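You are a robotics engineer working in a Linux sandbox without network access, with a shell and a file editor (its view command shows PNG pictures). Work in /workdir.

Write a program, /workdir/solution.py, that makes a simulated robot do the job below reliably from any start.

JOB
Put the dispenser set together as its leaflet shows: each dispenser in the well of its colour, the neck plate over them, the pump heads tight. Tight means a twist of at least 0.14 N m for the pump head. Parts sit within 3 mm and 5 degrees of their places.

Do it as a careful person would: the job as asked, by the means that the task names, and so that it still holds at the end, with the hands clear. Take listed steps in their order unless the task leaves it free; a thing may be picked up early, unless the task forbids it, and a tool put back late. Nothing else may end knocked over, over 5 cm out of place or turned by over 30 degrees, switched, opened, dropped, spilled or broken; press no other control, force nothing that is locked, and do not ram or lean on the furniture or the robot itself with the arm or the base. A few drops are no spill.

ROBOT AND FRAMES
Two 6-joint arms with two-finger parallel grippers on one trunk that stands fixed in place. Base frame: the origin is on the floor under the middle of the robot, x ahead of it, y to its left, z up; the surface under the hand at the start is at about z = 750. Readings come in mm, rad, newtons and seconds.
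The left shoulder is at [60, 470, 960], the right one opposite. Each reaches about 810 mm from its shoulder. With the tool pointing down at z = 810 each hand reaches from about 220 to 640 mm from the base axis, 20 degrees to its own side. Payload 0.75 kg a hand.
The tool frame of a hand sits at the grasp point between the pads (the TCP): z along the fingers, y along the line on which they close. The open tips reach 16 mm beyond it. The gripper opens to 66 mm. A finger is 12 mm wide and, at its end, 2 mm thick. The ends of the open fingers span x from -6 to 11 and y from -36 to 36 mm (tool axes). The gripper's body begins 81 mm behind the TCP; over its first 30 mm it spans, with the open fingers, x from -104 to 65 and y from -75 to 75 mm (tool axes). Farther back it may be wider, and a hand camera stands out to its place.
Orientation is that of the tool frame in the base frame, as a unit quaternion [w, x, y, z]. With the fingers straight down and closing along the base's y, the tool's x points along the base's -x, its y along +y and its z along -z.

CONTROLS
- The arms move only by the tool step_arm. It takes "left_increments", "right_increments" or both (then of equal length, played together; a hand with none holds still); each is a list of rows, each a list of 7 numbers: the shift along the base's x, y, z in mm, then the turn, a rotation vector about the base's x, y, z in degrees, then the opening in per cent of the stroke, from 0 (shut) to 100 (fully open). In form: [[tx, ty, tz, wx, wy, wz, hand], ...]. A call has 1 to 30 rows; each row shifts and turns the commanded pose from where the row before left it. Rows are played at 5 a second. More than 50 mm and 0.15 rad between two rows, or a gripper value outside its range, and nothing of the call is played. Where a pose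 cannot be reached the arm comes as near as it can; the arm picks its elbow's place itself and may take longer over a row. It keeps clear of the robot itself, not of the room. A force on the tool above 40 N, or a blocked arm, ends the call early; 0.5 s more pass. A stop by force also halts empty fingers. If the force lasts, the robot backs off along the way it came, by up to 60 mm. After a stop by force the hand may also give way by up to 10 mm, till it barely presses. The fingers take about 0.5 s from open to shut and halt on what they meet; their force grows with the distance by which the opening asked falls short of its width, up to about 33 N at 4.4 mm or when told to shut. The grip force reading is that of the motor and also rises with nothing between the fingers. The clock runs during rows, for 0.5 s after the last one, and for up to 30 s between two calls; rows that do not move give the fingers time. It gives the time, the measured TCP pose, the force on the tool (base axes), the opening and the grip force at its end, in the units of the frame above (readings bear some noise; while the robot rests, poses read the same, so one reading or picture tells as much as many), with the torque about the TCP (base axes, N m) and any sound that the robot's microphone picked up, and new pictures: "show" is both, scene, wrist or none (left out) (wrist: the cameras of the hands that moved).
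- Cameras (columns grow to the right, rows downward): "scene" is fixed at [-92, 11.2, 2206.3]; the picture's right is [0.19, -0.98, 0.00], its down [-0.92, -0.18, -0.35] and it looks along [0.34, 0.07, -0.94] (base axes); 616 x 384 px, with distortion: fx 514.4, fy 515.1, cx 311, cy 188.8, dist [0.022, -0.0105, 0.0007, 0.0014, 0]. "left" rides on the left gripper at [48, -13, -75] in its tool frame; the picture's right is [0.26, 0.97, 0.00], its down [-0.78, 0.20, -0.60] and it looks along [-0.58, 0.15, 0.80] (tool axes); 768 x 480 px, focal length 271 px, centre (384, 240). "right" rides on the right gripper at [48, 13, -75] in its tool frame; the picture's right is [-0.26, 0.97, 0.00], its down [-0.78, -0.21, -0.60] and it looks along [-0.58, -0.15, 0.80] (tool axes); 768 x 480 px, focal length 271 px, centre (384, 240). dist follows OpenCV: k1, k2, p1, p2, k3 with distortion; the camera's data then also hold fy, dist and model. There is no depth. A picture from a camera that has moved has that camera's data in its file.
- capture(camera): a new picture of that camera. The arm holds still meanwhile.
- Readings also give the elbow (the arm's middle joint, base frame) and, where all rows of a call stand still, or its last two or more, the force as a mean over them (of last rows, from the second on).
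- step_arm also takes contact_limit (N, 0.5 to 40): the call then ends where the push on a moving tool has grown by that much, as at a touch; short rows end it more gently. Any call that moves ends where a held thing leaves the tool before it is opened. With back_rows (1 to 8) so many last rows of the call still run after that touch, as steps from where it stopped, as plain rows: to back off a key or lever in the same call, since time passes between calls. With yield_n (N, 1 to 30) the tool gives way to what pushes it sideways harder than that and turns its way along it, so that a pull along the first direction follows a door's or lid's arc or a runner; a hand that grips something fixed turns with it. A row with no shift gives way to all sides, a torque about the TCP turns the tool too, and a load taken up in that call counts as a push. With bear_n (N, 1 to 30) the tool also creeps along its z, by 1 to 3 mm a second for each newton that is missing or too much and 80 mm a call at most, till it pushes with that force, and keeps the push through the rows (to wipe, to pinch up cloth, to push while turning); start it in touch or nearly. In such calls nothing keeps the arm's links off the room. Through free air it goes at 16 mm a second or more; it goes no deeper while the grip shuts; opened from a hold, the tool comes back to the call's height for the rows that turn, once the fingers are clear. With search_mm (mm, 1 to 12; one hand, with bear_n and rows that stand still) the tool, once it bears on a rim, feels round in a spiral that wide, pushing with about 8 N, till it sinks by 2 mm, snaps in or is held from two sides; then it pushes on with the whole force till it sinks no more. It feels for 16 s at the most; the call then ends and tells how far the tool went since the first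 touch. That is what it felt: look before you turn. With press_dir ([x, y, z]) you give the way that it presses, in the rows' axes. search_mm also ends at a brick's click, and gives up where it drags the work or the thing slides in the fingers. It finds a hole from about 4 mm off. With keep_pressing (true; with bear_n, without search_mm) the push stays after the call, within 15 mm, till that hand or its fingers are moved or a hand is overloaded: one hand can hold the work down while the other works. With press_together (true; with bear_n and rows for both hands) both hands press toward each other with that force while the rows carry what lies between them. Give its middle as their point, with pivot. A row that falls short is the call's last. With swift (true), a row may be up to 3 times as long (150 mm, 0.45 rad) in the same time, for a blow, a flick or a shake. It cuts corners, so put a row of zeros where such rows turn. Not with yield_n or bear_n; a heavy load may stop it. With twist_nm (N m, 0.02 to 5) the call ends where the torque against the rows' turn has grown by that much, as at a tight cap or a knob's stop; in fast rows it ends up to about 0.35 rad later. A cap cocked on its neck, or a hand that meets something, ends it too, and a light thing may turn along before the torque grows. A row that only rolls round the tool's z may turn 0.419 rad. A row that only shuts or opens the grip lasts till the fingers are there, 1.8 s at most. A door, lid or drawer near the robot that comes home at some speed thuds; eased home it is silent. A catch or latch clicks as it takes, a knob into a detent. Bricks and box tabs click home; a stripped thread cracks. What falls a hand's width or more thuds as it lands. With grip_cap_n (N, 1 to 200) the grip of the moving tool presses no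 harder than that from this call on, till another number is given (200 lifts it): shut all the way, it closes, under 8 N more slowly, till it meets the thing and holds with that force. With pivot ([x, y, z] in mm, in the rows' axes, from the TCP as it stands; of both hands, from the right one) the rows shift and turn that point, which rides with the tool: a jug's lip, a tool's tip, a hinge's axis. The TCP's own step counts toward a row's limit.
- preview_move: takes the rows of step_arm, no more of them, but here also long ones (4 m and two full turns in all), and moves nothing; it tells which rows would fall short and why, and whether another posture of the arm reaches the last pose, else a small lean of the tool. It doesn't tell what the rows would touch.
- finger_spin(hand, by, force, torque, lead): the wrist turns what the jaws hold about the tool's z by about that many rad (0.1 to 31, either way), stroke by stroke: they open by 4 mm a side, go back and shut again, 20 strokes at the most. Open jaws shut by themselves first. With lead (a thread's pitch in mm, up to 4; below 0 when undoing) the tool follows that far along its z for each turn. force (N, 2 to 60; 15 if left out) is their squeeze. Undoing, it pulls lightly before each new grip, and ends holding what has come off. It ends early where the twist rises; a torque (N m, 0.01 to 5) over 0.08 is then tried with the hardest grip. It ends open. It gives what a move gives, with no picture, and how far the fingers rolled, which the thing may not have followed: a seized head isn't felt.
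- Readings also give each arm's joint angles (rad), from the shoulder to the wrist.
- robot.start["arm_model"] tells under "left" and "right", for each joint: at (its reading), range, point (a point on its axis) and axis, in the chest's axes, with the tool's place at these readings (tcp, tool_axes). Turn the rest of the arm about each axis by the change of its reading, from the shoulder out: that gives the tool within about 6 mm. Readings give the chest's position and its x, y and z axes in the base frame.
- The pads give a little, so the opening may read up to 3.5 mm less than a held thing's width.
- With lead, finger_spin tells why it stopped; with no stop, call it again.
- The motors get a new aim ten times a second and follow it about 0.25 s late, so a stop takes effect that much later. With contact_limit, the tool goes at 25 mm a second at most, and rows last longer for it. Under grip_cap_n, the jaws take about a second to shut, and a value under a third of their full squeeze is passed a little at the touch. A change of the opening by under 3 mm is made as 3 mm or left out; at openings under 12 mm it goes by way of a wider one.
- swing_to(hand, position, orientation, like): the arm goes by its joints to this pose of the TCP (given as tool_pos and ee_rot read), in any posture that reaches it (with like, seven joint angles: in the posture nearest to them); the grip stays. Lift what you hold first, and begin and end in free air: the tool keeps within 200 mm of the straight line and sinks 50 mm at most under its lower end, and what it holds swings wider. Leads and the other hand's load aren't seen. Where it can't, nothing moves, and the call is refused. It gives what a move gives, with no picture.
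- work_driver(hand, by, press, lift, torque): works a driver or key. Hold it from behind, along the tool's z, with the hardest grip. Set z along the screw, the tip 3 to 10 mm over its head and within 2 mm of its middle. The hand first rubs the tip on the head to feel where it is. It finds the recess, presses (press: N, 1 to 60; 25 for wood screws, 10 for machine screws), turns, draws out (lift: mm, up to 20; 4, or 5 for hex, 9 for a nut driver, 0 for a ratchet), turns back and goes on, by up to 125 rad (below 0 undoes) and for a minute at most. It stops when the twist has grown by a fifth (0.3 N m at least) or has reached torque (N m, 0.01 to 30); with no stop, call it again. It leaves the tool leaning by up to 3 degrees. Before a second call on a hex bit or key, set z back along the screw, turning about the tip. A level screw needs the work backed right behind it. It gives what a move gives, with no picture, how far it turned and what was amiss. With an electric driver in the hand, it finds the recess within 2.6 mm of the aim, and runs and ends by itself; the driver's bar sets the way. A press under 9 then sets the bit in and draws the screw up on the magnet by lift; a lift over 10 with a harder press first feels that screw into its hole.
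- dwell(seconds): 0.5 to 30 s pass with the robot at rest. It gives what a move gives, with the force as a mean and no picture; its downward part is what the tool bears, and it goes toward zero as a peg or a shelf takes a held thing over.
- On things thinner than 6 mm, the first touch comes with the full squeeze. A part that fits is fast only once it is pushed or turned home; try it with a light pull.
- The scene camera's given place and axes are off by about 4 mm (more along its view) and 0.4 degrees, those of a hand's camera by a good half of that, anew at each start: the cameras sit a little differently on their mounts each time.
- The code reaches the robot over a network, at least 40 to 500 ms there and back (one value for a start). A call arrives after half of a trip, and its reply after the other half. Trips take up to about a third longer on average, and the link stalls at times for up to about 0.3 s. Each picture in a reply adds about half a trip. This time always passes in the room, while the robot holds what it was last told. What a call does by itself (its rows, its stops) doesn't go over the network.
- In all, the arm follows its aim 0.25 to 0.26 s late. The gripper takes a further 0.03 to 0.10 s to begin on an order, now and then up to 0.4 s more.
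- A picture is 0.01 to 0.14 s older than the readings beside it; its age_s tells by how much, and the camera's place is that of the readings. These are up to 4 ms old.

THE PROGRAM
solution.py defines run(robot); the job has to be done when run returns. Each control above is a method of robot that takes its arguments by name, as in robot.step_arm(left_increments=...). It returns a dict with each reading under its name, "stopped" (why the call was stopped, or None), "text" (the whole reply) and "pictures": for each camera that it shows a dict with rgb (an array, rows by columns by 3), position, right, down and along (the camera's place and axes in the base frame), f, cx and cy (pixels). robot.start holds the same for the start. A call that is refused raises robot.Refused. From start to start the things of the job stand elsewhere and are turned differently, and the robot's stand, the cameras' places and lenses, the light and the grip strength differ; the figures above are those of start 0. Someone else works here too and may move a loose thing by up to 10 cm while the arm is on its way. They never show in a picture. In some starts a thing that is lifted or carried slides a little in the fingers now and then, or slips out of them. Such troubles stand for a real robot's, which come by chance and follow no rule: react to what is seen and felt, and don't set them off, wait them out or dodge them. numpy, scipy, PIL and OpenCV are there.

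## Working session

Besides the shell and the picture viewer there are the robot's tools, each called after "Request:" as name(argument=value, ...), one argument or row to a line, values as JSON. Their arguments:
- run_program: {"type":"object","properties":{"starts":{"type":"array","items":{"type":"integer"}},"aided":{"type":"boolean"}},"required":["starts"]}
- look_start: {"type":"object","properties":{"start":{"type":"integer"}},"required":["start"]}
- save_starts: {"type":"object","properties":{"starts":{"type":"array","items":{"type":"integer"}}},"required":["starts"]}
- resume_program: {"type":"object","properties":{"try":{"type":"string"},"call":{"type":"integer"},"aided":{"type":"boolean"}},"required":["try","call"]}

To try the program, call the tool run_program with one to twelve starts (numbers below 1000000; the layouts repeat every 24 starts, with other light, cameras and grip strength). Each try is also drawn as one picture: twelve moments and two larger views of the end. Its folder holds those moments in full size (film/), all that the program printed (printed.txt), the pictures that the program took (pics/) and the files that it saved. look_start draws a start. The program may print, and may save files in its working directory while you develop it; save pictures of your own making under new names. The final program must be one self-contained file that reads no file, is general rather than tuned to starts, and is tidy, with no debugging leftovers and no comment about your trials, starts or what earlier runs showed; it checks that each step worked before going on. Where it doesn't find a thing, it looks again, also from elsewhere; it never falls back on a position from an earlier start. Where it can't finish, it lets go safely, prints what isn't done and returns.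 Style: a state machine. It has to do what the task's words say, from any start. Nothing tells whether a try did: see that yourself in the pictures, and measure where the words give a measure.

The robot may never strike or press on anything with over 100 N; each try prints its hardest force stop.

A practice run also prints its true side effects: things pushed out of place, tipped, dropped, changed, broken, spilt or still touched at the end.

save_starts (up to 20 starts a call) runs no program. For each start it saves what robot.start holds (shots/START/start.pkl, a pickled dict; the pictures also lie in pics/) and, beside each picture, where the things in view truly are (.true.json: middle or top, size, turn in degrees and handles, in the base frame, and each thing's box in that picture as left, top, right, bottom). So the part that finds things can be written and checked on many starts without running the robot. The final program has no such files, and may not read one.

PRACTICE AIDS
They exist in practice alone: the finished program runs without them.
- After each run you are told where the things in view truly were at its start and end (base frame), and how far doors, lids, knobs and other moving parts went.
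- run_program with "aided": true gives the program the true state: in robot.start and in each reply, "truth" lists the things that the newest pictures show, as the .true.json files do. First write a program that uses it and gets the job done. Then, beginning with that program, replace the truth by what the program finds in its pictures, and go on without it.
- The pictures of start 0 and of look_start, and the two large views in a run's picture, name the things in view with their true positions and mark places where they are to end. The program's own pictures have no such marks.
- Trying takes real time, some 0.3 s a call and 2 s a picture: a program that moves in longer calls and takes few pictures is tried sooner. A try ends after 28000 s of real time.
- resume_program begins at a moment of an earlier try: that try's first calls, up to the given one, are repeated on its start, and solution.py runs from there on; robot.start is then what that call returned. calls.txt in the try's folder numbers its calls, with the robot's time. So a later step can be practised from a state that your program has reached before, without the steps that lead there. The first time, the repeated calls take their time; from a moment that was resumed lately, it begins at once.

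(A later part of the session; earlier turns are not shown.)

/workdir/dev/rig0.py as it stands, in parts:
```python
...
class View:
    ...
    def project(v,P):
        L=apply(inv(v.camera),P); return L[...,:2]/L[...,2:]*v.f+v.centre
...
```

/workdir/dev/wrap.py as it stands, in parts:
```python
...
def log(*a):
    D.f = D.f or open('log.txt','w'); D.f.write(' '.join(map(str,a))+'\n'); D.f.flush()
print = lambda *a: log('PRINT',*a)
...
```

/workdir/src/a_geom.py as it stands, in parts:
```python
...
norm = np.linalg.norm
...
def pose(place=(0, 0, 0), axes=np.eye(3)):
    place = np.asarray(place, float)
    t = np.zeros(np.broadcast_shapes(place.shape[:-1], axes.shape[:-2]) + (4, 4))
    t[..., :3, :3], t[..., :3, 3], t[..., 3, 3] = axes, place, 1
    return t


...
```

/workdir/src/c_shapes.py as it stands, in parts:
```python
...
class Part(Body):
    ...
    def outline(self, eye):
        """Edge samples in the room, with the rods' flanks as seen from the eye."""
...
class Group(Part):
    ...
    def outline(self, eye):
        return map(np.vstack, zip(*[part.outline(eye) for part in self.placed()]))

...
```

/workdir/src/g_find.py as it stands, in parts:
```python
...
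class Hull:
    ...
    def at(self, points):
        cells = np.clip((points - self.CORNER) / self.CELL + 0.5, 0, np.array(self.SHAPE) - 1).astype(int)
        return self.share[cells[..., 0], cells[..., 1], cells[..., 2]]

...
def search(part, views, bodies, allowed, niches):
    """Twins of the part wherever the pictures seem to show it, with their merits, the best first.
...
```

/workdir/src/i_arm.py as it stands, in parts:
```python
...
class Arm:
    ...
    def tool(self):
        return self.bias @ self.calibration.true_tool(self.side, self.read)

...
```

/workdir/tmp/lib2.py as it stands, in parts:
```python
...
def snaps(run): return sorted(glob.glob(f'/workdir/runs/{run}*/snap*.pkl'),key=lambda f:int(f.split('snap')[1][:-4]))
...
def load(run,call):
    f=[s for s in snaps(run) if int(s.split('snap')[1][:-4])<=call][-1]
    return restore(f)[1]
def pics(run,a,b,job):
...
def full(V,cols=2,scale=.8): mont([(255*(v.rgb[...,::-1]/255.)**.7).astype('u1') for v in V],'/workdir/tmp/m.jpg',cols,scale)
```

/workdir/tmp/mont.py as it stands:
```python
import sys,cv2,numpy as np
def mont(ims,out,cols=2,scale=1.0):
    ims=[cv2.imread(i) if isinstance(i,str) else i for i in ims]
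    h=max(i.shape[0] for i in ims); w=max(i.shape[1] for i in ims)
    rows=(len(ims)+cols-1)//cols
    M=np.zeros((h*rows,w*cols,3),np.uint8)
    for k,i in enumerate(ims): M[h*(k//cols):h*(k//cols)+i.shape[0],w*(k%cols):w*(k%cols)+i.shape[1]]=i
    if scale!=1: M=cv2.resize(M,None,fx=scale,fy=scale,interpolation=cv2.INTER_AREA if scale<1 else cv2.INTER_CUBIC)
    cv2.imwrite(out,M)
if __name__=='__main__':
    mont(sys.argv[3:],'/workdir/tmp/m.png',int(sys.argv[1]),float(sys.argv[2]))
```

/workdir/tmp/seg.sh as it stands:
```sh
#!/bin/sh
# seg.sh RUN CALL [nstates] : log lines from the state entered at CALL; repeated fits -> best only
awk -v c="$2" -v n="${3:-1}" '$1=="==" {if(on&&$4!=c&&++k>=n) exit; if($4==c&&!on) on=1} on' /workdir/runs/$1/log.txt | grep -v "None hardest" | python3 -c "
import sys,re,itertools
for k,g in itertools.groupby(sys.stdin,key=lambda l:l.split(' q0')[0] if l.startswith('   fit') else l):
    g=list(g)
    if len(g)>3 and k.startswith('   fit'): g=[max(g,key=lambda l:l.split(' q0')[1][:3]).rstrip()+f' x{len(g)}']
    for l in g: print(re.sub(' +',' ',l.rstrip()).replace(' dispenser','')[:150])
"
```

```bash
cd /workdir && sh tmp/seg.sh 033_start134 0 1 | grep -v "glide\|reg q" | cut -c1-150;  sh tmp/seg.sh 033_start134 351 14 | grep -v "glide\|reg q" | cut -c1-150; tail -2 runs/033_start134/log.txt
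```

```text
== survey call 0 sim 0 real 0 cpu 0
 fit refit work board n8 q0.52 d[0.4 1. 0.5][ 0.2 0.1 -0.1] err[-5.2 8.3 1.4] tilt 1.2/0 z785.0
 stock doubt 0.43 off [-5.4 6.7 2.1] (np.float64(0.7317389461033674), (0, 1, 2))
 work board [346.6 -42.2 759.4] err[ 0.1 1.6 -0.7] tilt 1.2/0 z785.0
 caddy [391.6 -43.3 781.1] err[0. 0. 0.] tilt 1.0/0 z779.0
 teal [334.3 122.5 815.8] err[-2.4 -1.2 -0.3] tilt 0.7/0 z814.0
 orange [249.6 124.2 814.3] err[-2. -2.5 -1.8] tilt 0.6/0 z814.0
 purple [345. 196.7 814.8] err[-3.6 -1. -1.3] tilt 0.5/0 z814.0
 neck plate [ 293.8 -182. 761.5] err[ 1.2 0.3 -2.5] tilt 1.0/0 z762.0
 pump head [ 239.7 -219.6 785. ] err[ 0.9 0.6 -1.7] tilt 128.1/128 z784.0
 pump head [ 227.5 -111.8 772.4] err[ 0.7 -0.6 -2.4] tilt 90.5/90 z770.0
 pump head [ 369.4 -316.1 767.4] err[3.3 1.5 1.2] tilt 91.9/90 z762.0
== choose call 351 sim 630.0 real 798 cpu 74
PRINT CHOOSE: no part can be moved safely
== recover call 351 sim 630.0 real 818 cpu 92
== look_again call 351 sim 630.0 real 818 cpu 92
 fit refit caddy n8 q0.15 d[ 3.1 2.5 -0.9][ 0.5 -0.6 -0.8] err[ 4.2 4.6 -1.1] tilt 0.5/0 z779.0
 fit refit caddy n8 q0.20 d[ 1. 2.2 -1.4][ 0.2 0.3 -0.8] err[32.1 93.1 -1.7] tilt 1.0/0 z779.0 x21
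 fit refit teal n8 q0.18 d[-2. -2.8 -1.7][-3.5 0.7 -5.1] err[-2.8 33.1 15.3] tilt 4.5/0 z822.0
 fit refit teal n8 q0.16 d[-2.3 0.3 -0.1][0. 2.3 1.3] err[-3.1 36.2 17. ] tilt 2.7/0 z822.0
 fit refit orange n8 q0.30 d[-2.1 6.2 -5.7][-0.2 -0.3 1.3] err[-0.6 9.2 13.6] tilt 1.0/0 z822.0
 fit refit orange n8 q0.29 d[ 0.6 1.6 -4.4][-0.1 0.4 4.1] err[ 2. 4.6 14.9] tilt 1.1/0 z822.0
 fit refit purple n8 q0.22 d[ 3.8 -2.8 1.2][-3.2 1.8 1.2] err[ 8.5 -34.7 22.8] tilt 4.6/0 z822.0
 fit refit purple n8 q0.20 d[-1.8 3.2 2. ][1.9 1.3 3.4] err[ 2.8 -28.7 23.5] tilt 1.8/0 z822.0
 fit refit pump head n8 q0.65 d[-0.3 -2. 1.7][ 0. -0.1 -0.2] err[-2.8 -1.3 -0.3] tilt 89.9/90 z770.0 x14
 fit refit pump head n5 q0.80 d[ 2.8 7.6 -0.3][0.4 1. 0.2] err[3. 1.7 0.9] tilt 90.9/90 z762.0 x4
PRINT LOOK_AGAIN: a teal was not found
== recover call 423 sim 872.7 real 1045 cpu 118
== look_again call 423 sim 872.7 real 1045 cpu 118
 fit refit pump head n8 q0.76 d[ 0. 0.1 -0.4][ 0.4 -0.6 -0.1] err[-2.8 -1.1 -0.7] tilt 90.6/90 z770.0 x5
 fit refit pump head n5 q0.80 d[3.4 7.4 0.4][-0.3 -0.7 0. ] err[3.2 1.8 1. ] tilt 91.1/90 z762.0 x4
PRINT LOOK_AGAIN: a teal was not found
== recover call 462 sim 1006.5 real 1156 cpu 130
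== look_again call 462 sim 1006.5 real 1156 cpu 130
 fit refit pump head n8 q0.83 d[ 0.1 0.2 -0.4][ 0.2 -0.2 0. ] err[-2.7 -0.9 -1. ] tilt 90.9/90 z770.0 x5
 fit refit pump head n4 q0.74 d[ 3. 7.2 -0.3][ 0.2 0.5 -0.4] err[3.1 1.6 0.7] tilt 90.5/90 z762.0 x4
PRINT LOOK_AGAIN: a orange was not found
== recover call 502 sim 1137.6 real 1283 cpu 149
== look_again call 502 sim 1137.6 real 1283 cpu 149
 fit refit pump head n7 q0.80 d[ 4.5 -6.5 -0. ][-0.1 0.1 0. ] err[-2.4 -0.7 -1.1] tilt 90.7/90 z770.0 x5
 fit refit pump head n4 q0.79 d[3.3 7.2 0.4][-0.3 -0.7 0.5] err[3.3 1.4 1.1] tilt 91.3/90 z762.0 x4
PRINT LOOK_AGAIN: a orange was not found
== recover call 539 sim 1261.9 real 1396 cpu 167
== look_again call 539 sim 1261.9 real 1396 cpu 167
 fit refit pump head n8 q0.77 d[ 0. -0.1 -0.6][ 0.1 -0.1 0. ] err[-2.4 -0.8 -1.7] tilt 90.8/90 z770.0 x5
 fit refit pump head n5 q0.75 d[3.1 7.4 0. ][0.1 0.3 0. ] err[3.3 1.5 1.2] tilt 91.0/90 z762.0 x4
PRINT LOOK_AGAIN: a orange was not found
== recover call 582 sim 1412.8 real 1544 cpu 185
== look_again call 582 sim 1412.8 real 1544 cpu 185
 fit refit pump head n5 q0.79 d[ 3.1 7.4 -0.2][-0. 0. -0.1] err[3.3 1.5 1. ] tilt 91.0/90 z762.0 x9
 stock doubt 0.43 off [-5.4 6.7 2.1] (np.float64(0.8323170731707317), (0, 1, 2))
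 work board [346.5 -42.3 757.2] err[-0.3 1.3 -2.8] tilt 0.6/0 z785.0
 caddy [392.2 -42.3 782. ] err[0.6 1. 1. ] tilt 1.4/0 z779.0
 teal [391.4 14.6 823.4] err[-0.3 -1.1 -0.7] tilt 0.6/0 z822.0
 orange [392.1 -42.6 823.8] err[ 0.4 0.7 -0.3] tilt 1.0/0 z822.0
 purple [391.1 -98. 824. ] err[ 0.5 2.2 -0.1] tilt 1.4/0 z822.0
 neck plate [ 293.9 -181.6 762.8] err[ 1.3 0.6 -1.3] tilt 0.8/0 z762.0
 pump head [ 240. -219.5 785.7] err[ 0.6 8.2 -3. ] tilt 128.2/128 z784.0
 pump head [334.4 140.9 772.8] err[-2.2 -0.8 -2. ] tilt 90.7/90 z770.0
 pump head [ 369.5 -316.1 767.2] err[3.3 1.5 1. ] tilt 91.0/90 z762.0
== choose call 618 sim 1521.0 real 1660 cpu 205
 plan 3.0 right pump head merit 50 w5/24 from [ 240. -219.5 785.7] tilt 20 to [278.9 -76.4 776.9] tilt 37 at [ -5.9 -11.7 -8.9]
== pick call 618 sim 1521.0 real 1664 cpu 208
 fit refit pump head n2 q0.76 d[ 0. 0. -0.1][-0. 0.3 -0.2] err[ 0.6 8.2 -3.1] tilt 127.9/128 z784.0
 fit confirm pump head n1 q0.85 d[-0.1 0.1 0.4][ 0. -0.1 0.1] err[ 0.5 8.3 -2.7] tilt 128.0/128 z784.0
 fit refit pump head n3 q0.80 d[-0. 0. 0.][0. 0. 0.] err[ 0.6 8.2 -3.1] tilt 127.9/128 z784.0
== lift call 633 sim 1569.2 real 1703 cpu 209
 fit measure_hold pump head n1 q0.61 d[ 0.1 -0.6 -0.8][ 0.1 -1.6 0.5] err[ 1. 8.5 -3.3] tilt 129.5/128 z873.0 x28
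 replan 3.0 right pump head merit 19 w5/24 from [ 240. -219.5 785.7] tilt 22 to [278.9 -76.4 776.9] tilt 34 at [ -4.4 -10.1 -9.4]
reg [47.6 64.9 76.4  1.1  2.8  4.7  2.4  5.3  9.6]
== END call 1525 sim 2854.0 real 3285 cpu 265
```

```bash
cd /workdir && cat > tmp/t1.py <<'E'
exec(open('/workdir/tmp/lib2.py').read())
for d in sorted(glob.glob('/workdir/runs/03[03]*')):
    o=[]
    for f in snaps(d.split('/')[-1]):
        try: job=pickle.load(open(f,'rb'))[1]
        except Exception: continue
        if job.room.caddy.pose is not None:
            R=job.room.caddy.pose[:3,:3]; o.append((abs(R.T@R-np.eye(3)).max(),f.split('snap')[1][:-4]))
    print(d[-12:],'%.0e at %s'%max(o),end='; ')
E
python3 tmp/t1.py; echo; sh tmp/seg.sh 033_start120 436 1 | cut -c1-150; sh tmp/seg.sh 033_start139 597 1 | cut -c1-150; for c in 683 764 853; do sh tmp/seg.sh 033_start139 $c 1 | grep "fit " | cut -c1-150; done;  grep "plan" runs/033_start139/log.txt | sed -n 11,18p | cut -c1-170; sh tmp/seg.sh 033_start124 401 1 | cut -c1-150; grep -B12 "CARRY: no free" runs/033_start124/log.txt | grep -v "None hardest" | cut -c1-170 | tail -5
```

```text
030_start101 1e-08 at 1240; 030_start103 1e-05 at 1286; 030_start104 1e-06 at 1177; 030_start105 1e-05 at 1131; 030_start106 3e-08 at 943; /030_start87 5e-07 at 1410; /030_start88 5e-06 at 1058; /030_start92 4e-03 at 1127; /030_start94 6e-10 at 863; /030_start95 7e-06 at 1282; /030_start97 8e-06 at 1263; /030_start99 6e-06 at 1289; 033_start120 2e-06 at 1300; 033_start122 1e-10 at 1032; 033_start124 1e-07 at 1280; 033_start126 6e-07 at 1177; 033_start131 6e-07 at 1232; 033_start132 3e-06 at 1210; 033_start133 1e-06 at 988; 033_start134 2e+00 at 351; 033_start137 2e-06 at 1247; 033_start138 6e-06 at 1133; 033_start139 4e-06 at 1406; 033_start141 1e-07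 at 1076; 
== slide call 436 sim 783.0 real 937 cpu 66
 drag r 99mm calls 11 left 1.0
 glide r 50mm to [ 399.5 -206.9 842.7] calls 4 left 1.5 dF [ 3.8 2.9 -2.3] o66.0 #452
 glide r 60mm to [ 399.5 -208. 901.7] calls 3 left 1.4 dF [-4.7 -3.4 -1.8] o66.0 #455
 reg q0.44 d[ 2.3 -0.1 2.5][ 0.6 -0.3 -1.3] #459
 reg q0.52 d[4.2 3.2 1.2][ 0.1 0.3 -1.3] #461
 fit refit caddy n2 q0.43 d[ 0.5 -0.5 -0.3][ 0. 0.1 -1.7] err[-2. -2.3 -0.8] tilt 0.4/0 z779.0
PRINT SLIDE: the caddy is not where it was
== lift call 597 sim 941.2 real 1172 cpu 62
 glide r 45mm to [ 312.1 -205.4 832.6] calls 3 left 2.4 dF [ 3.9 1.6 -4.5] o3.6 #600
 glide r 30mm to [ 309.7 -205.6 862.2] calls 2 left 2.8 dF [-3.9 -1.7 -1. ] o3.6 #602
 fit measure_hold pump head n1 q0.23 d[-0.2 -0.1 -0.2][-0.1 -0. -0.1] err[ 3.6 -1. 12.8] tilt 69.7/93 z842.0 x28
PRINT LIFT: the pump head does not lie in the fingers as it should
 fit measure_hold pump head n1 q0.30 d[-0.7 0.3 0.3][ 0.8 0.6 -0. ] err[ 1.1 -1.1 5.5] tilt 79.1/93 z843.0 x28
 fit measure_hold pump head n1 q0.21 d[-3.2 1.5 1.8][ 0.4 0.5 -1. ] err[-2.1 0.1 -2.1] tilt 80.8/93 z846.0 x28
 fit measure_hold pump head n1 q0.37 d[ 0.6 -0.8 0.1][0.2 0.2 0.1] err[ 4.2 -1.8 -0.2] tilt 92.2/93 z845.0 x28
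  replan 3.0 left pump head merit 18 w29/48 from [353.9 -14.1 777. ] tilt 28 to [414.5 127.4 864.5] tilt 78 at [-6.9  7.9 21.5]
  plan 3.0 right pump head merit 58 w5/24 from [ 293.9 -179.1  773.9] tilt 33 to [359.7 -58.3 779.8] tilt 37 at [-10.9   5.7 -32.4]
  plan 3.0 right pump head merit 57 w5/24 from [ 292.8 -179.3  772.7] tilt 26 to [348.2   9.4 779.8] tilt 27 at [ -8.2   7.6 -29.6]
  plan 3.0 right pump head merit 58 w5/24 from [ 293.3 -180.6  773. ] tilt 34 to [351.8   8.9 779.8] tilt 36 at [ -8.4   8.2 -36.6]
  plan 3.0 right pump head merit 57 w5/24 from [ 293.6 -181.5  772.9] tilt 22 to [359.3 -33.6 780. ] tilt 26 at [ -9.5   8.6 -29.4]
  plan 3.0 right pump head merit 55 w5/19 from [ 294.9 -183.9  773.2] tilt 20 to [344.8 -24.9 779.9] tilt 23 at [ -9.    6.3 -41.1]
  replan 3.0 right pump head merit 15 w5/19 from [ 294.9 -183.9  773.2] tilt 21 to [344.8 -24.9 779.9] tilt 24 at [ -7.3   5.  -41.1]
  plan 3.0 left pump head merit 39 w29/48 from [347.3 -20.5 776.9] tilt 32 to [428.6  70.7 864.5] tilt 75 at [-5.9  7.4 21.6]
== choose call 401 sim 745.8 real 816 cpu 49
 plan 3.0 right neck plate merit 32 w42/56 from [234.9 2. 760.3] tilt 1 to [371.7 56.1 856.6] tilt 1 at [70.7 -0. 13.4]
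== pick call 401 sim 745.8 real 818 cpu 51
 glide l 3mm to [ 270. 400. 1080.] calls 0 left 2.5 dF [0. 0. 0.] o65.8 #402
 glide l 3mm to [ 270. 400. 1080.] calls 0 left 2.5 dF [0. 0. 0.] o65.8 #402
 fit refit neck plate n2 q0.81 d[-0.1 0.2 -0.1][ 0.1 -0.3 -0. ] err[ 0.1 -1.6 -0.3] tilt 0.1/0 z762.0
 glide r 2mm to [245.4 -68.8 853.6] calls 0 left 1.8 dF [0. 0. 0.] o56.0 #409
 glide r 29mm to [245.4 -68.8 823.6] calls 2 left 0.7 dF [-3.4 -5.1 3.5] o56.0 #411
 reg q0.42 d[ 0.6 -0.3 -0.3][-0.2 -0.3 -0.1] #412
 fit refit neck plate n3 q0.69 d[ 0. -0. 0.][ 0. -0. 0.] err[-24.9 -89.6 -0.3] tilt 0.1/0 z762.0
 glide r 50mm to [245.1 -67.8 773.6] calls 4 left 0.4 dF [0.4 0.4 0.8] o56.0 #416
PRINT PICK: the fingers did not close on the neck plate
   glide l 45mm to [299.7 371.6 819.8] calls 4 left 0.7 dF [  1.5  -2.6 -10.1] o43.5 #130
   fit measure_hold teal dispenser n1 q0.76 d[-0.1  0.5  1.1][-0.7 -0.3  0. ] err[-5.9  1.4 -0.2] tilt 90.6/90 z818.0
  replan 3.0 left teal dispenser merit 19 w44/63 from [296.5 366.  770.4] tilt 47 to [371.2 114.  820.2] tilt 44 at [-3.8 -0.3  5.8]
== carry call 131 sim 302.1 real 373 cpu 30
PRINT CARRY: no free way for the arm
```

```bash
cd /workdir && cat > tmp/t1.py <<'E'
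exec(open('/workdir/tmp/lib2.py').read())
W=[]
for c in (597,683,764,853):
    job=load('033_start139',c); v=pics('033_start139',c,c+8,job)[0]; arm=job.move.arm
    im=(255*(v.rgb[...,::-1]/255.)**.6).astype('u1').copy()
    p=arm.load.at(v.tool@arm.hold); P,_=p.outline(v.eye)
    for u in v.project(P): cv2.circle(im,tuple(np.round(u).astype(int).tolist()),1,(0,255,0),-1)
    W.append(im[:,170:600])
mont(W,'/workdir/tmp/m.jpg',4,.9)
E
python3 tmp/t1.py
```

```text
(no output)
```

View /workdir/tmp/m.jpg

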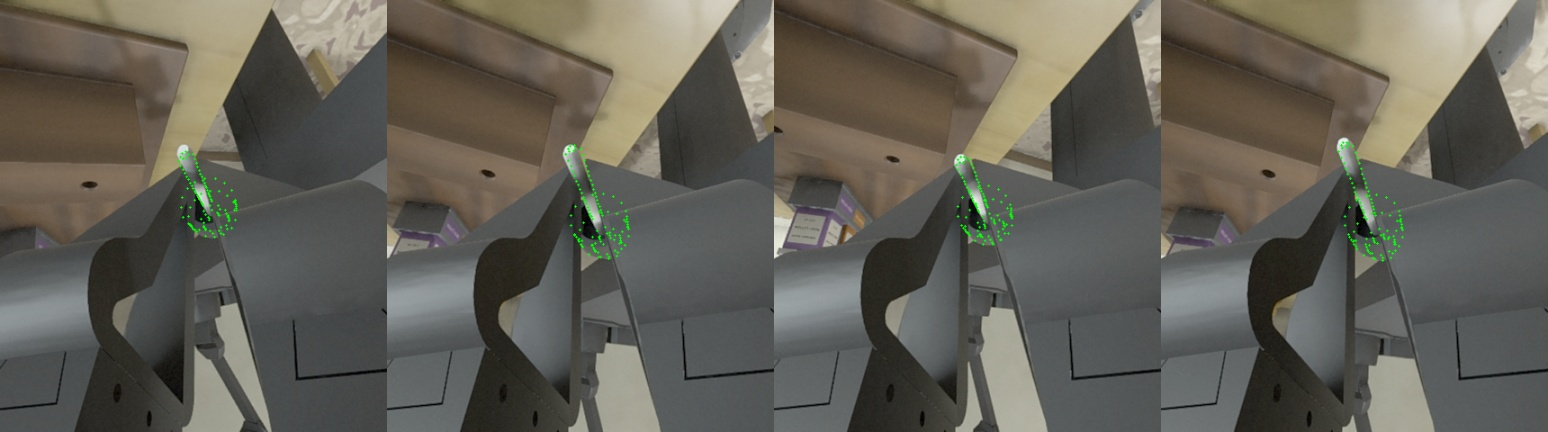

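```bash
cd /workdir && sh tmp/seg.sh 033_start134 828 1 | grep -v "calls 0" | cut -c1-170 | tail -32;  sh tmp/seg.sh 033_start137 371 1 | cut -c1-150; grep -B14 "^== release call 371" runs/033_start137/log.txt | grep -v "None hardest" | cut -c1-170; cat > tmp/t1.py <<'E'
exec(open('/workdir/tmp/lib2.py').read())
np.set_printoptions(precision=2,suppress=True,linewidth=200)
S=pickle.load(open(f'/workdir/runs/033_start134/servo.pkl','rb'))
for s in S:
    if 976<=s[0]<=988: print(s[0],s[1][0],s[3][:3,3].round(1),'F',s[4],'T',s[5],'o',s[6],s[8])
E
python3 tmp/t1.py
```

```text
 glide r 44mm to [391.7 -40.2 915.1] calls 4 left 0.7 dF [ 4.8 7.6 -1.1] o30.0 #838
 6 2 4 7 8 5 3 6 7 3 5 4 4 5 1 glide r 50mm to [391.7 -41.6 965.4] calls 4 left 2.6 dF [ 1. 0.7 -0.9] o29.2 #859

 stroke tight False o-1.5 z-3.1
 glide r 6mm to [391.7 -40.3 958.5] calls 1 left 0.9 dF [-2.1 -1.9 -0.6] o30.0 #863
 reg q0.65 d[-3.1 -0.6 -0.9][ 0.2 -0.8 -0.1] #864
 fit confirm pump head n1 q0.71 d[ 0.7 0.1 -0.1][-0.1 -1.2 0.1] err[ 1.1 2.8 -1. ] tilt 1.5/0 z862.0
 glide r 47mm to [391.7 -40.3 913.5] calls 5 left 0.6 dF [ 4.2 6.5 -1.2] o30.0 #869
 4 5 0 6 4 0 10 4 0 6 6 7 -1 -3 glide r 50mm to [390.1 -40.3 968.2] calls 5 left 4.6 dF [10.1 11.9 0.2] o29.2 #890

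 stroke tight False o-3.1 z-4.6
 glide r 3mm to [391.7 -40.3 957. ] calls 2 left 2.2 dF [4.8 6.1 0.7] o30.0 #895
 reg q0.61 d[-2.5 -1. -2.9][ 0.3 -0.5 -0.5] #896
 fit confirm pump head n1 q0.72 d[ 0.4 1.3 -0. ][ 0.1 -0.6 0. ] err[ 0.8 3.5 -0.7] tilt 1.5/0 z860.0
 glide r 47mm to [391.7 -40.3 912. ] calls 5 left 1.0 dF [0.3 1.2 0.9] o30.0 #901
 3 3 4 10 4 6 5 6 7 3 5 1 2 3 2 glide r 50mm to [394.5 -41. 961.9] calls 4 left 1.2 dF [-0.1 -0.4 -3.9] o29.2 #922

 stroke tight False o-4.6 z-6.1
 reg q0.60 d[-2.8 -0.5 -2.8][-0.4 -0.2 -0.2] #926
 fit confirm pump head n1 q0.69 d[1. 0.6 0.2][ 0.5 -1. 0. ] err[ 0.3 3.2 -0.8] tilt 1.0/0 z859.0
 glide r 52mm to [391.8 -40.3 910.6] calls 7 left 1.7 dF [ 2.2 2.6 -0.2] o30.0 #933
 3 5 9 4 2 7 2 3 2 2 11 20 24 26 18 7 glide r 50mm to [392.8 -41.2 959.1] calls 4 left 1.7 dF [-3.5 -7.8 -3. ] o28.9 #955

 stroke tight False o-6.1 z-7.6
 reg q0.63 d[-2.7 -1.7 -0.6][ 0.1 -0.7 -0.1] #958
 reg q0.56 d[-3.2 -0.1 -1. ][-0.1 -0.4 -0.7] #962
 fit refit pump head n2 q0.78 d[ 0.2 0.5 -7.8][0.7 0.6 0. ] err[ 0.9 3. -0.7] tilt 0.4/0 z857.0 x9
 reg q0.65 d[-3.3 -0.8 -1.2][ 0.2 -0.7 -0.1] #965
 fit confirm pump head n1 q0.70 d[ 0.9 -0. -0.2][-0.9 0.3 0. ] err[ 1.2 3.3 -1. ] tilt 0.9/0 z857.0
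 glide r 48mm to [391.8 -40.3 910.6] calls 4 left 0.4 dF [5. 7.5 3.2] o30.0 #969
 20 28 20 20 19 19 18 23 17 20 25 15 21 19 8 30 STOP 987 stopped in row 1 (right hand): the held thing left the tool; the commanded pose is now the me
PRINT SCREW: the right arm was stopped: stopped in row 1 (right hand): the held thing left the tool; the commanded pose is now the measured one
== release call 371 sim 810.0 real 845 cpu 44
 reg q0.44 d[ 1.2 -1.4 -2.8][-0.1 -0.3 -0.3] #373
 fit refit neck plate n2 q0.43 d[ 1.1 1.8 -2.9][-1.2 -3.4 -2.3] err[ 5.2 28.8 -23.2] tilt 3.5/0 z882.0
 fit refit neck plate n2 q0.41 d[0.4 1.7 0.5][-0.9 -2.4 -2.6] err[ 5.1 28.2 -23.1] tilt 2.7/0 z882.0
 glide r 6mm to [436.2 -32.3 891. ] calls 2 left 0.9 dF [ 4.6 2.6 -1. ] o47.6 #376
 glide r 11mm to [446.9 -34.2 891. ] calls 2 left 1.8 dF [-3.5 -3.9 1. ] o47.6 #378
 glide r 5mm to [441.5 -33.2 891. ] calls 2 left 0.6 dF [ 3.1 4.4 -1.7] o47.6 #380
 reg q0.47 d[ 0.5 -1.3 -2.3][-0.1 -0.4 -0.2] #381
 fit refit neck plate n2 q0.43 d[ 1.3 -0.8 -2.9][-1.5 -3. -0.7] err[ 3.4 26.2 -23.3] tilt 3.1/0 z882.0
 fit refit neck plate n2 q0.40 d[ 0.6 -1. 0.3][-1. -2.9 -0.7] err[ 3.4 25.5 -23.3] tilt 3.3/0 z882.0
 glide r 6mm to [436.2 -32.3 890.9] calls 1 left 1.7 dF [ 1.3 0.2 -0.5] o47.6 #383
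 glide r 11mm to [446.9 -34.2 890.9] calls 3 left 0.7 dF [-4.9 -3.6 0.5] o47.6 #386
 glide r 6mm to [441.5 -33.2 890.9] calls 3 left 0.9 dF [2.8 1.7 0.2] o47.6 #389
 reg q0.44 d[ 0.9 -1.3 -2.7][-0.2 -0.3 -0.2] #390
 fit refit neck plate n2 q0.39 d[-1.1 1. -1.4][-0.8 -2.5 0.1] err[ 1. 28. -21.7] tilt 2.4/0 z882.0
 fit refit neck plate n2 q0.38 d[-0.7 -2.3 0.9][-1.1 -2.4 -0.8] err[ 2.1 24.2 -22.7] tilt 2.8/0 z882.0
 glide r 6mm to [436.2 -32.3 890.1] calls 1 left 1.3 dF [ 4.3 3.3 -4.6] o47.6 #392
 glide r 12mm to [446.9 -34.2 890.1] calls 2 left 1.3 dF [-9.4 -6.2 6.4] o47.6 #394
 glide r 5mm to [441.5 -33.2 890.1] calls 3 left 1.9 dF [ 5.3 2.7 -1.7] o47.6 #397
 glide r 50mm to [433.4 -81. 901.4] calls 4 left 2.0 dF [ 6.7 2.5 -6.5] o53.6 #402
 reg q0.47 d[ 1.1 -1.3 -2.7][-0.2 -0.1 -0.2] #404
 fit refit neck plate n2 q0.36 d[ 1.1 4.8 -2.5][ 0.5 -2.1 1.7] err[ 4.2 30.8 -22.9] tilt 2.2/0 z882.0
 fit refit neck plate n2 q0.36 d[-0.6 2.2 0. ][ 0.4 -4.7 1.6] err[ 3.2 27.7 -23.6] tilt 4.8/0 z882.0
 glide l 3mm to [ 270. 400. 1080.] calls 0 left 3.2 dF [0. 0. 0.] o65.5 #406
 glide l 3mm to [ 270. 400. 1080.] calls 0 left 3.2 dF [0. 0. 0.] o65.5 #406
 fit refit caddy n2 q0.46 d[-0. -0.1 0.1][-0.1 -0. -0.1] err[-0.1 1.2 0.4] tilt 0.3/0 z779.0
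 fit refit neck plate n2 q0.35 d[-2.8 -1.3 0.5][-2.5 -0.8 1. ] err[ 0.3 24.7 -19.9] tilt 2.3/0 z882.0
 fit refit neck plate n2 q0.39 d[-3.7 2.1 -0.9][ 1.5 -1.3 0.5] err[ 0.1 27.6 -24.5] tilt 2.0/0 z882.0
PRINT RELEASE: the neck plate is not where it was
   fit measure_hold neck plate n2 q0.26 d[-0.9 -4.4 -5.6][-4.4  0.2 -0.1] err[  -3.4   -6.7 -136.2] tilt 44.2/49 z966.0
   fit measure_hold neck plate n2 q0.19 d[ 0.8  1.9 -1. ][-1.3  1.7 -0.5] err[  3.7  27.2 -21.5] tilt 38.7/49 z966.0
   fit measure_hold neck plate n2 q0.34 d[-1.2 -4.5 -1.8][-0.1  0.1  0.8] err[  3.5  32.  -63.2] tilt 0.2/49 z966.0
   fit measure_hold neck plate n2 q0.27 d[ 0.1 -0.9  1.3][ 2.5 -0.1 -0.1] err[  3.7  29.3 -77.4] tilt 9.3/49 z966.0
   fit measure_hold neck plate n2 q0.24 d[-0.3 -1.3  5. ][-1.9 -2.3 -0.6] err[  5.   37.8 -38.1] tilt 11.0/49 z966.0
   fit measure_hold neck plate n2 q0.28 d[1.3 1.7 1.1][ 0.3  0.4 -0.8] err[  2.8  21.3 -94.5] tilt 24.6/49 z966.0
   fit measure_hold neck plate n2 q0.28 d[-1.5  1.6  1.4][-1.2  1.1 -0.1] err[  3.7  39.3 -21.8] tilt 23.8/49 z966.0
   fit measure_hold neck plate n2 q0.31 d[-0.4  1.4  9.6][2.9 0.2 0.3] err[  -1.8    4.4 -101.8] tilt 37.0/49 z966.0
   fit measure_hold neck plate n2 q0.23 d[ 0.1 -8.3 -2.2][-1.8 -0.2 -0.2] err[ 4.1 22.2 -3.4] tilt 38.4/49 z966.0
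   fit sight_seat neck n2 q0.68 d[ 0.1 -0.  -0.2][ 0. -0.  0.] 
   fit sight_seat neck n2 q0.76 d[-0.4 -0.1  0. ][-0.  0. -0.] 
   fit sight_seat neck n2 q0.80 d[-0.3  0.3 -0. ][ 0. -0.  0.] 
   glide r 7mm to [441.5 -33.2 918.2] calls 4 left 1.5 dF [-4.  -3.7  1.9] o41.4 #367
   glide r 26mm to [441.5 -33.2 890.7] calls 4 left 1.2 dF [-1.2  0.1  0.2] o41.4 #371
== release call 371 sim 810.0 real 845 cpu 44
976 r [398.6 -45.7 903.3] F [4.2 3.9 4.4] T [-0.02 -0.07  0.19] o 17.0 roll
977 r [398.1 -45.7 902.9] F [4.2 3.7 7.5] T [-0.07 -0.02  0.18] o 17.0 roll
978 r [397.9 -45.7 902.9] F [-0.6 -2.5  0.9] T [ 0.12 -0.1   0.25] o 17.0 roll
979 r [397.8 -45.5 902.7] F [5.6 5.5 8.3] T [-0.14  0.11  0.15] o 17.0 roll
980 r [397.5 -45.6 902.8] F [ 1.1  1.  -0.2] T [ 0.01 -0.04  0.2 ] o 17.4 roll
981 r [397.3 -45.5 902.6] F [4.9 6.5 7.9] T [-0.1   0.13  0.24] o 17.0 roll
982 r [396.4 -45.1 902.5] F [2.4 3.  4.4] T [ 0.19 -0.08  0.17] o 17.4 roll
983 r [395.8 -45.1 902.5] F [3.7 4.8 5.9] T [0.   0.05 0.21] o 17.4 roll
984 r [394.7 -44.2 902.4] F [2.8 4.3 2.6] T [-0.05 -0.04  0.19] o 16.6 roll
985 r [393.6 -43.6 902.5] F [-0.9 -1.2  2.6] T [ 0.21 -0.14  0.1 ] o 16.3 roll
986 r [392.2 -42.1 902.3] F [-0.1  3.1  2. ] T [-0.19  0.1   0.28] o 15.5 roll
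988 r [388.7 -39.8 902.4] F [-4.6 -4.9 -1.7] T [ 0.15 -0.03  0.  ] o 12.2 grip
```

```bash
cd /workdir && grep "^==" runs/033_start137/log.txt | awk '$4>320 && $4<375' | cut -c1-24 | tr '\n' ';'; echo; grep " plan\|replan" runs/033_start137/log.txt | sed -n 7,10p | cut -c1-170; sh tmp/seg.sh 033_start137 $(grep "^== lift" runs/033_start137/log.txt | awk '$4<371{c=$4} END{print c}') 3 | cut -c1-200; cat > tmp/t1.py <<'E'
exec(open('/workdir/tmp/lib2.py').read())
job=load('033_start137',370); V=pics('033_start137',340,374,job); print([(v.call,v.side) for v in V]); full(V[-9:],3,.65)
E
python3 tmp/t1.py
```

```text
== lower call 325 sim 73;== lift call 339 sim 751;== carry call 345 sim 76;== lower call 356 sim 78;== release call 371 sim ;
  plan 3.0 right neck plate merit 30 w42/61 from [466.3 -89.8 763.3] tilt 25 to [458.   57.4 860.3] tilt 24 at [73.5 -0.  15.5]
  replan 3.0 right neck plate merit 14 w42/61 from [466.3 -89.8 763.3] tilt 25 to [458.   57.4 860.3] tilt 25 at [73.3 -0.4 15. ]
  replan 3.0 right neck plate merit 19 w42/61 from [466.3 -89.8 763.3] tilt 72 to [458.1  57.5 860.3] tilt 71 at [87.1  0.5 22.3]
  plan 3.0 left neck plate merit 44 w42/61 from [454.   32.1 883.8] tilt 14 to [458.   57.5 860.3] tilt 14 at [-29.7   0.   13.3]
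== lift call 339 sim 751.8 real 776 cpu 41
 glide r 45mm to [447.3 -9.4 944.3] calls 5 left 2.9 dF [ 5.8 6.8 -7.5] o41.4 #344
 fit measure_hold neck plate n1 q0.64 d[-0.9 -5.8 -8.3][-5.7 1.1 -0.2] err[ -4.7 -23.5 -66.2] tilt 43.3/3 z934.0 x13
 replan 3.0 right neck plate merit 19 w42/61 from [466.3 -89.8 763.3] tilt 72 to [458.1 57.5 860.3] tilt 71 at [87.1 0.5 22.3]
== carry call 345 sim 760.5 real 786 cpu 41
 glide l 2mm to [ 270. 400. 1080.] calls 0 left 1.7 dF [0. 0. 0.] o65.5 #346
 glide l 2mm to [ 270. 400. 1080.] calls 0 left 1.7 dF [0. 0. 0.] o65.5 #346
 glide r 105mm to [ 448.2 -6.6 1050.9] calls 5 left 2.3 dF [1.9 1.4 1.8] o41.4 #351
 glide r 3mm to [443.5 -28.4 935.8] calls 0 left 3.1 dF [0. 0. 0.] o41.4 #352
 glide r 15mm to [443.5 -28.4 920.8] calls 2 left 0.7 dF [-5.6 -2.3 4.8] o41.4 #354
== lower call 356 sim 789.8 real 818 cpu 41
 glide r 1mm to [443.5 -28.4 920.8] calls 0 left 0.7 dF [0. 0. 0.] o41.4 #356
 fit measure_hold neck plate n2 q0.52 d[ 0.4 3.6 -0.1][-2.9 0.8 0.3] err[ 3.3 29.5 -73.4] tilt 3.3/46 z959.0 x28
 fit sight_seat neck n2 q0.00 d[0. 0. 0.][0. 0. 0.]
 fit sight_seat neck n2 q0.56 d[ 0.2 -0.4 0. ][0. 0. 0.]
 fit sight_seat neck n2 q0.78 d[-0.2 -0.3 -0.2][-0. -0. -0.]
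 glide r 8mm to [442.3 -33.5 926.1] calls 3 left 2.7 dF [ 2.2 1. -1.6] o41.4 #361
 fit measure_hold neck plate n2 q0.51 d[ 0.6 -0. -0.1][-0.1 0.1 0.2] err[ 4.8 33.9 -71.2] tilt 0.2/49 z966.0 x28
 fit sight_seat neck n2 q0.68 d[ 0.1 -0. -0.2][ 0. -0. 0.]
 fit sight_seat neck n2 q0.76 d[-0.4 -0.1 0. ][-0. 0. -0.]
 fit sight_seat neck n2 q0.80 d[-0.3 0.3 -0. ][ 0. -0. 0.]
 glide r 7mm to [441.5 -33.2 918.2] calls 4 left 1.5 dF [-4. -3.7 1.9] o41.4 #367
 glide r 26mm to [441.5 -33.2 890.7] calls 4 left 1.2 dF [-1.2 0.1 0.2] o41.4 #371
[(345, 'right'), (356, 'left'), (357, 'left'), (358, 'right'), (362, 'left'), (363, 'right'), (373, 'left'), (374, 'right')]
```

View /workdir/tmp/m.jpg

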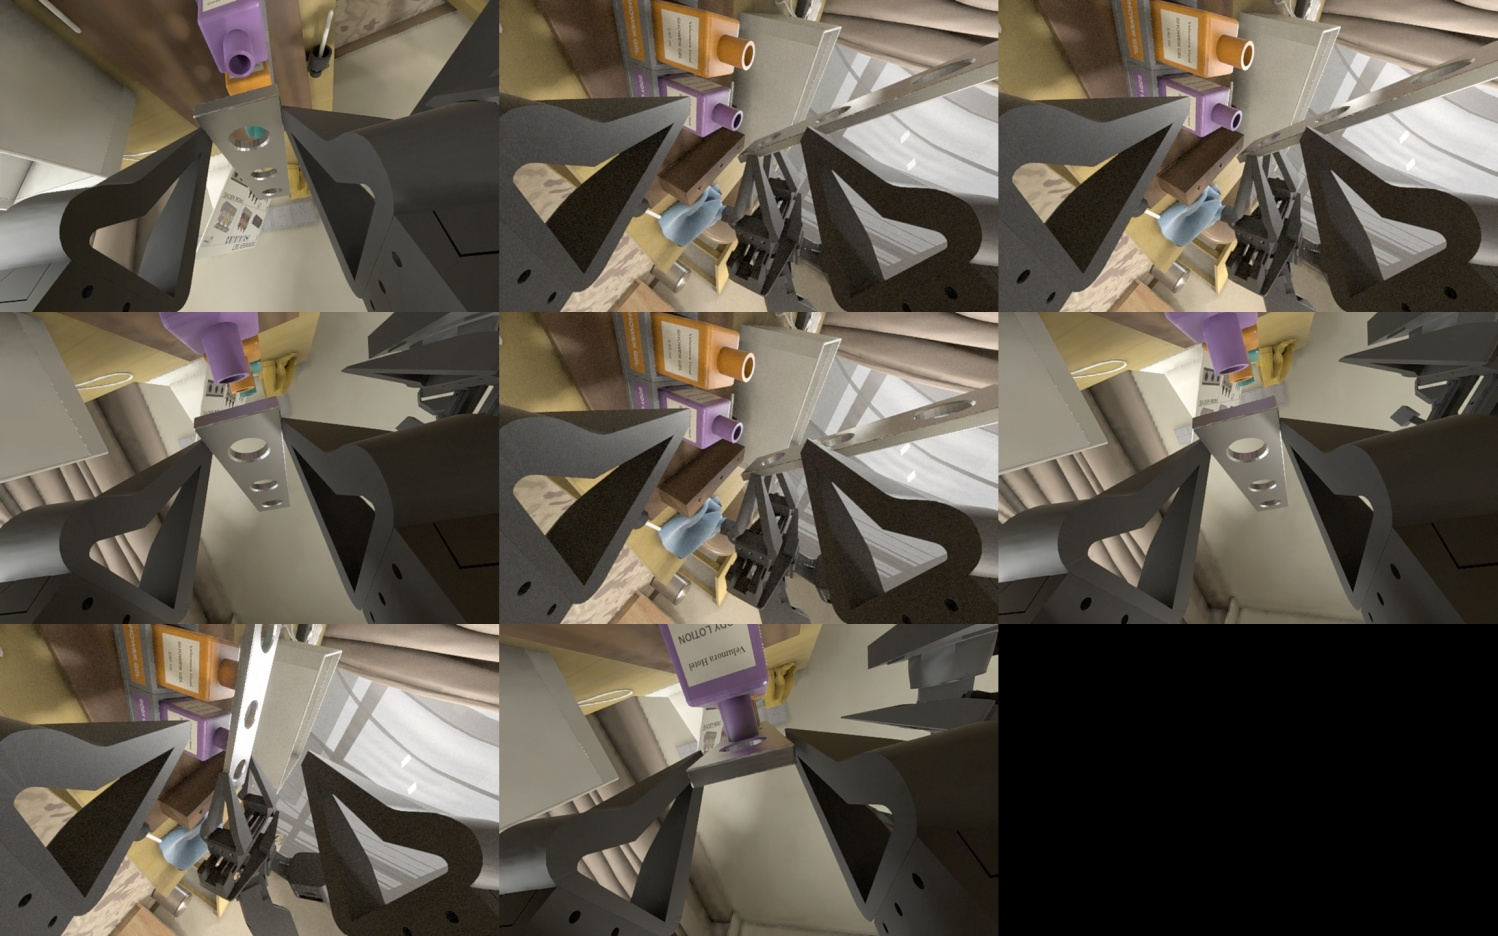

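```bash
cd /workdir && sh tmp/seg.sh 033_start137 325 1 | cut -c1-170; awk '/^== lift call 339/{on=1} on&&/measure_hold/{print} /^== carry call 345/{exit}' runs/033_start137/log.txt | cut -c30-150 | head -13; cat > tmp/mh.py <<'E'
import glob,re,itertools,numpy as np
SW=[0,12,-12,25,-25,40,-40]*4
n=0
for r in sorted(glob.glob('/workdir/runs/03[03]*')+glob.glob('/workdir/runs/029*')):
    st=''
    for k,g in itertools.groupby((l for l in open(r+'/log.txt') if 'None hardest' not in l),key=lambda l:'fit measure_hold' in l):
        g=list(g)
        if not k:
            for l in g:
                if l.startswith('=='): st=' '.join(l.split()[1:4:2])
            continue
        C=[]
        for l in g:
            m=re.search(r'measure_hold (\w+).* n(\d) q([\d.]+) .*err\[(.*)\] tilt ([\d.]+)/(\d+)',l)
            C.append((float(m[3]),np.linalg.norm([float(x) for x in m[4].split()]),abs(float(m[5])-int(m[6]))))
        C=np.array(C); n+=1
        b=C[:,0].argmax(); ok=(C[:,2]<8)&(C[:,1]<C[:,1].min()+6)
        if (not ok[b] or C[b,1]>13) or (abs(SW[b])>20 and not ok[0]): print(r[-12:],st,m[1],'n'+m[2],'best#%d sw%d q%.2f err%.0f dt%.0f'%(b,SW[b],*C[b]),'WRONG' if not ok[b] else 'ok','| first q%.2f err%.0f dt%.0f'%tuple(C[0]),'| best ok q%.2f'%C[ok,0].max(initial=0))
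print(n)
E
python3 tmp/mh.py
```

```text
== lower call 325 sim 735.9 real 752 cpu 39
 glide r 1mm to [445. -14.7 913.5] calls 0 left 1.4 dF [0. 0. 0.] o41.4 #325
 fit measure_hold neck plate n2 q0.62 d[-1. -1.1 -0.8][-0.5 -0.2 -0.1] err[ 0.2 1.6 -0.4] tilt 0.9/0 z896.0 x28
 fit sight_seat neck n2 q0.49 d[ 0. 0.6 -0.1][-0. -0. -0.]
 fit sight_seat neck n2 q0.76 d[-0. 0.1 -0.2][-0. -0. -0.]
 fit sight_seat neck n2 q0.79 d[-0.5 -0.4 -0.2][ 0. -0. 0.]
 glide r 9mm to [446. -13.8 905.6] calls 6 left 1.3 dF [ 0.7 1.3 -6. ] o41.4 #333
 glide r 26mm to [446. -13.8 878.1] calls 4 left 22.7 dF [-6.7 -8.4 6.8] o41.4 #337
 fit measure_hold neck plate n2 q0.67 d[0.3 0.2 0.2][-0.1 -0.2 0. ] err[-0.2 0.2 -0.9] tilt 1.6/2 z885.0
e n1 q0.63 d[0.3 1.  0.3][0.3 0.3 0.1] err[-0.7  2.2 -1.8] tilt 2.8/3 z934.0
e n1 q0.24 d[ 1.2 -1.4  2.9][ 1.2 -0.5  2. ] err[ -0.   -2.5 -14.2] tilt 8.3/3 z934.0
e n1 q0.31 d[-0.7 -0.9 -5.2][-1.6  0.3 -0.1] err[-2.  -0.6  7.8] tilt 13.0/3 z934.0
e n1 q0.31 d[ 0.6  1.3 -0.1][-1.2 -0.1 -0.6] err[ -1.5  -5.6 -32.5] tilt 23.7/3 z934.0
e n1 q0.19 d[-0.4 -4.3  7.7][ 9.3 -1.2  0.1] err[-2.5 -8.4 36.5] tilt 36.9/3 z934.0
e n1 q0.24 d[ 0.2  3.  14.5][ 8.8 -1.5 -0.3] err[ -3.5 -14.6 -33.3] tilt 28.6/3 z934.0
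e n1 q0.19 d[0.9 2.6 1.9][-1.  -0.2  0.7] err[ -2.9 -10.9  47. ] tilt 41.6/3 z934.0
e n1 q0.45 d[ 0.3 -2.   9.2][ 2.3 -0.   0.8] err[-0.7 -0.9 -2.9] tilt 4.8/3 z934.0
e n1 q0.23 d[ 0.6 -1.6 -4.9][-3.7  1.3  0.2] err[ -0.6  -2.6 -32. ] tilt 13.4/3 z934.0
e n1 q0.31 d[-1.7 -4.4 -0.6][-1.9  0.   2.6] err[-3.  -4.1  2.4] tilt 12.7/3 z934.0
e n1 q0.23 d[0.7 4.2 3. ][ 1.8 -0.3  0.9] err[ -1.3  -2.7 -39.3] tilt 20.7/3 z934.0
e n1 q0.25 d[ 1.3  0.  -4.5][-4.9  0.9 -0.3] err[-0.8 -4.1 14.2] tilt 22.6/3 z934.0
e n1 q0.64 d[-0.9 -5.8 -8.3][-5.7  1.1 -0.2] err[ -4.7 -23.5 -66.2] tilt 43.3/3 z934.0
/029_start63 lower 1096 pump n2 best#0 sw0 q0.57 err8 dt6 WRONG | first q0.57 err8 dt6 | best ok q0.00
/029_start64 lift 312 pump n1 best#19 sw40 q0.44 err31 dt21 WRONG | first q0.33 err4 dt1 | best ok q0.33
/029_start66 lift 719 pump n1 best#1 sw12 q0.50 err9 dt19 WRONG | first q0.49 err1 dt1 | best ok q0.49
/029_start67 lower 459 pump n2 best#23 sw-12 q0.59 err11 dt2 WRONG | first q0.53 err3 dt0 | best ok q0.54
/029_start67 lower 459 pump n2 best#21 sw0 q0.56 err15 dt4 WRONG | first q0.51 err3 dt2 | best ok q0.51
/029_start71 lift 546 neck n1 best#8 sw12 q0.44 err26 dt3 WRONG | first q0.43 err18 dt0 | best ok q0.41
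/029_start78 lift 1049 pump n1 best#8 sw12 q0.48 err19 dt15 WRONG | first q0.39 err6 dt0 | best ok q0.39
/029_start83 lift 806 pump n1 best#4 sw-25 q0.34 err17 dt24 WRONG | first q0.00 err4 dt1 | best ok q0.26
/029_start83 lift 891 pump n1 best#8 sw12 q0.55 err12 dt16 WRONG | first q0.50 err6 dt3 | best ok q0.50
/029_start83 lower 907 pump n2 best#4 sw-25 q0.60 err4 dt1 ok | first q0.22 err13 dt10 | best ok q0.60
/029_start83 lift 990 pump n1 best#2 sw-12 q0.66 err9 dt10 WRONG | first q0.56 err5 dt1 | best ok q0.56
/030_start94 lift 298 pump n1 best#2 sw-12 q0.61 err3 dt9 WRONG | first q0.59 err1 dt2 | best ok q0.59
033_start131 lift 940 pump n1 best#1 sw12 q0.61 err5 dt8 WRONG | first q0.56 err4 dt2 | best ok q0.56
033_start134 lower 769 pump n2 best#20 sw-40 q0.51 err4 dt7 ok | first q0.28 err10 dt18 | best ok q0.51
033_start137 lift 339 neck n1 best#12 sw40 q0.64 err70 dt40 WRONG | first q0.63 err3 dt0 | best ok q0.63
033_start137 lower 356 neck n2 best#7 sw0 q0.52 err79 dt43 WRONG | first q0.18 err70 dt44 | best ok q0.00
033_start137 lower 356 neck n2 best#0 sw0 q0.51 err79 dt49 WRONG | first q0.51 err79 dt49 | best ok q0.00
033_start139 lift 597 pump n1 best#4 sw-25 q0.23 err13 dt23 WRONG | first q0.00 err4 dt2 | best ok q0.00
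033_start139 lift 683 pump n1 best#2 sw-12 q0.30 err6 dt14 WRONG | first q0.00 err4 dt1 | best ok q0.00
033_start139 lift 764 pump n1 best#9 sw-12 q0.21 err3 dt12 WRONG | first q0.00 err3 dt0 | best ok q0.00
938
```

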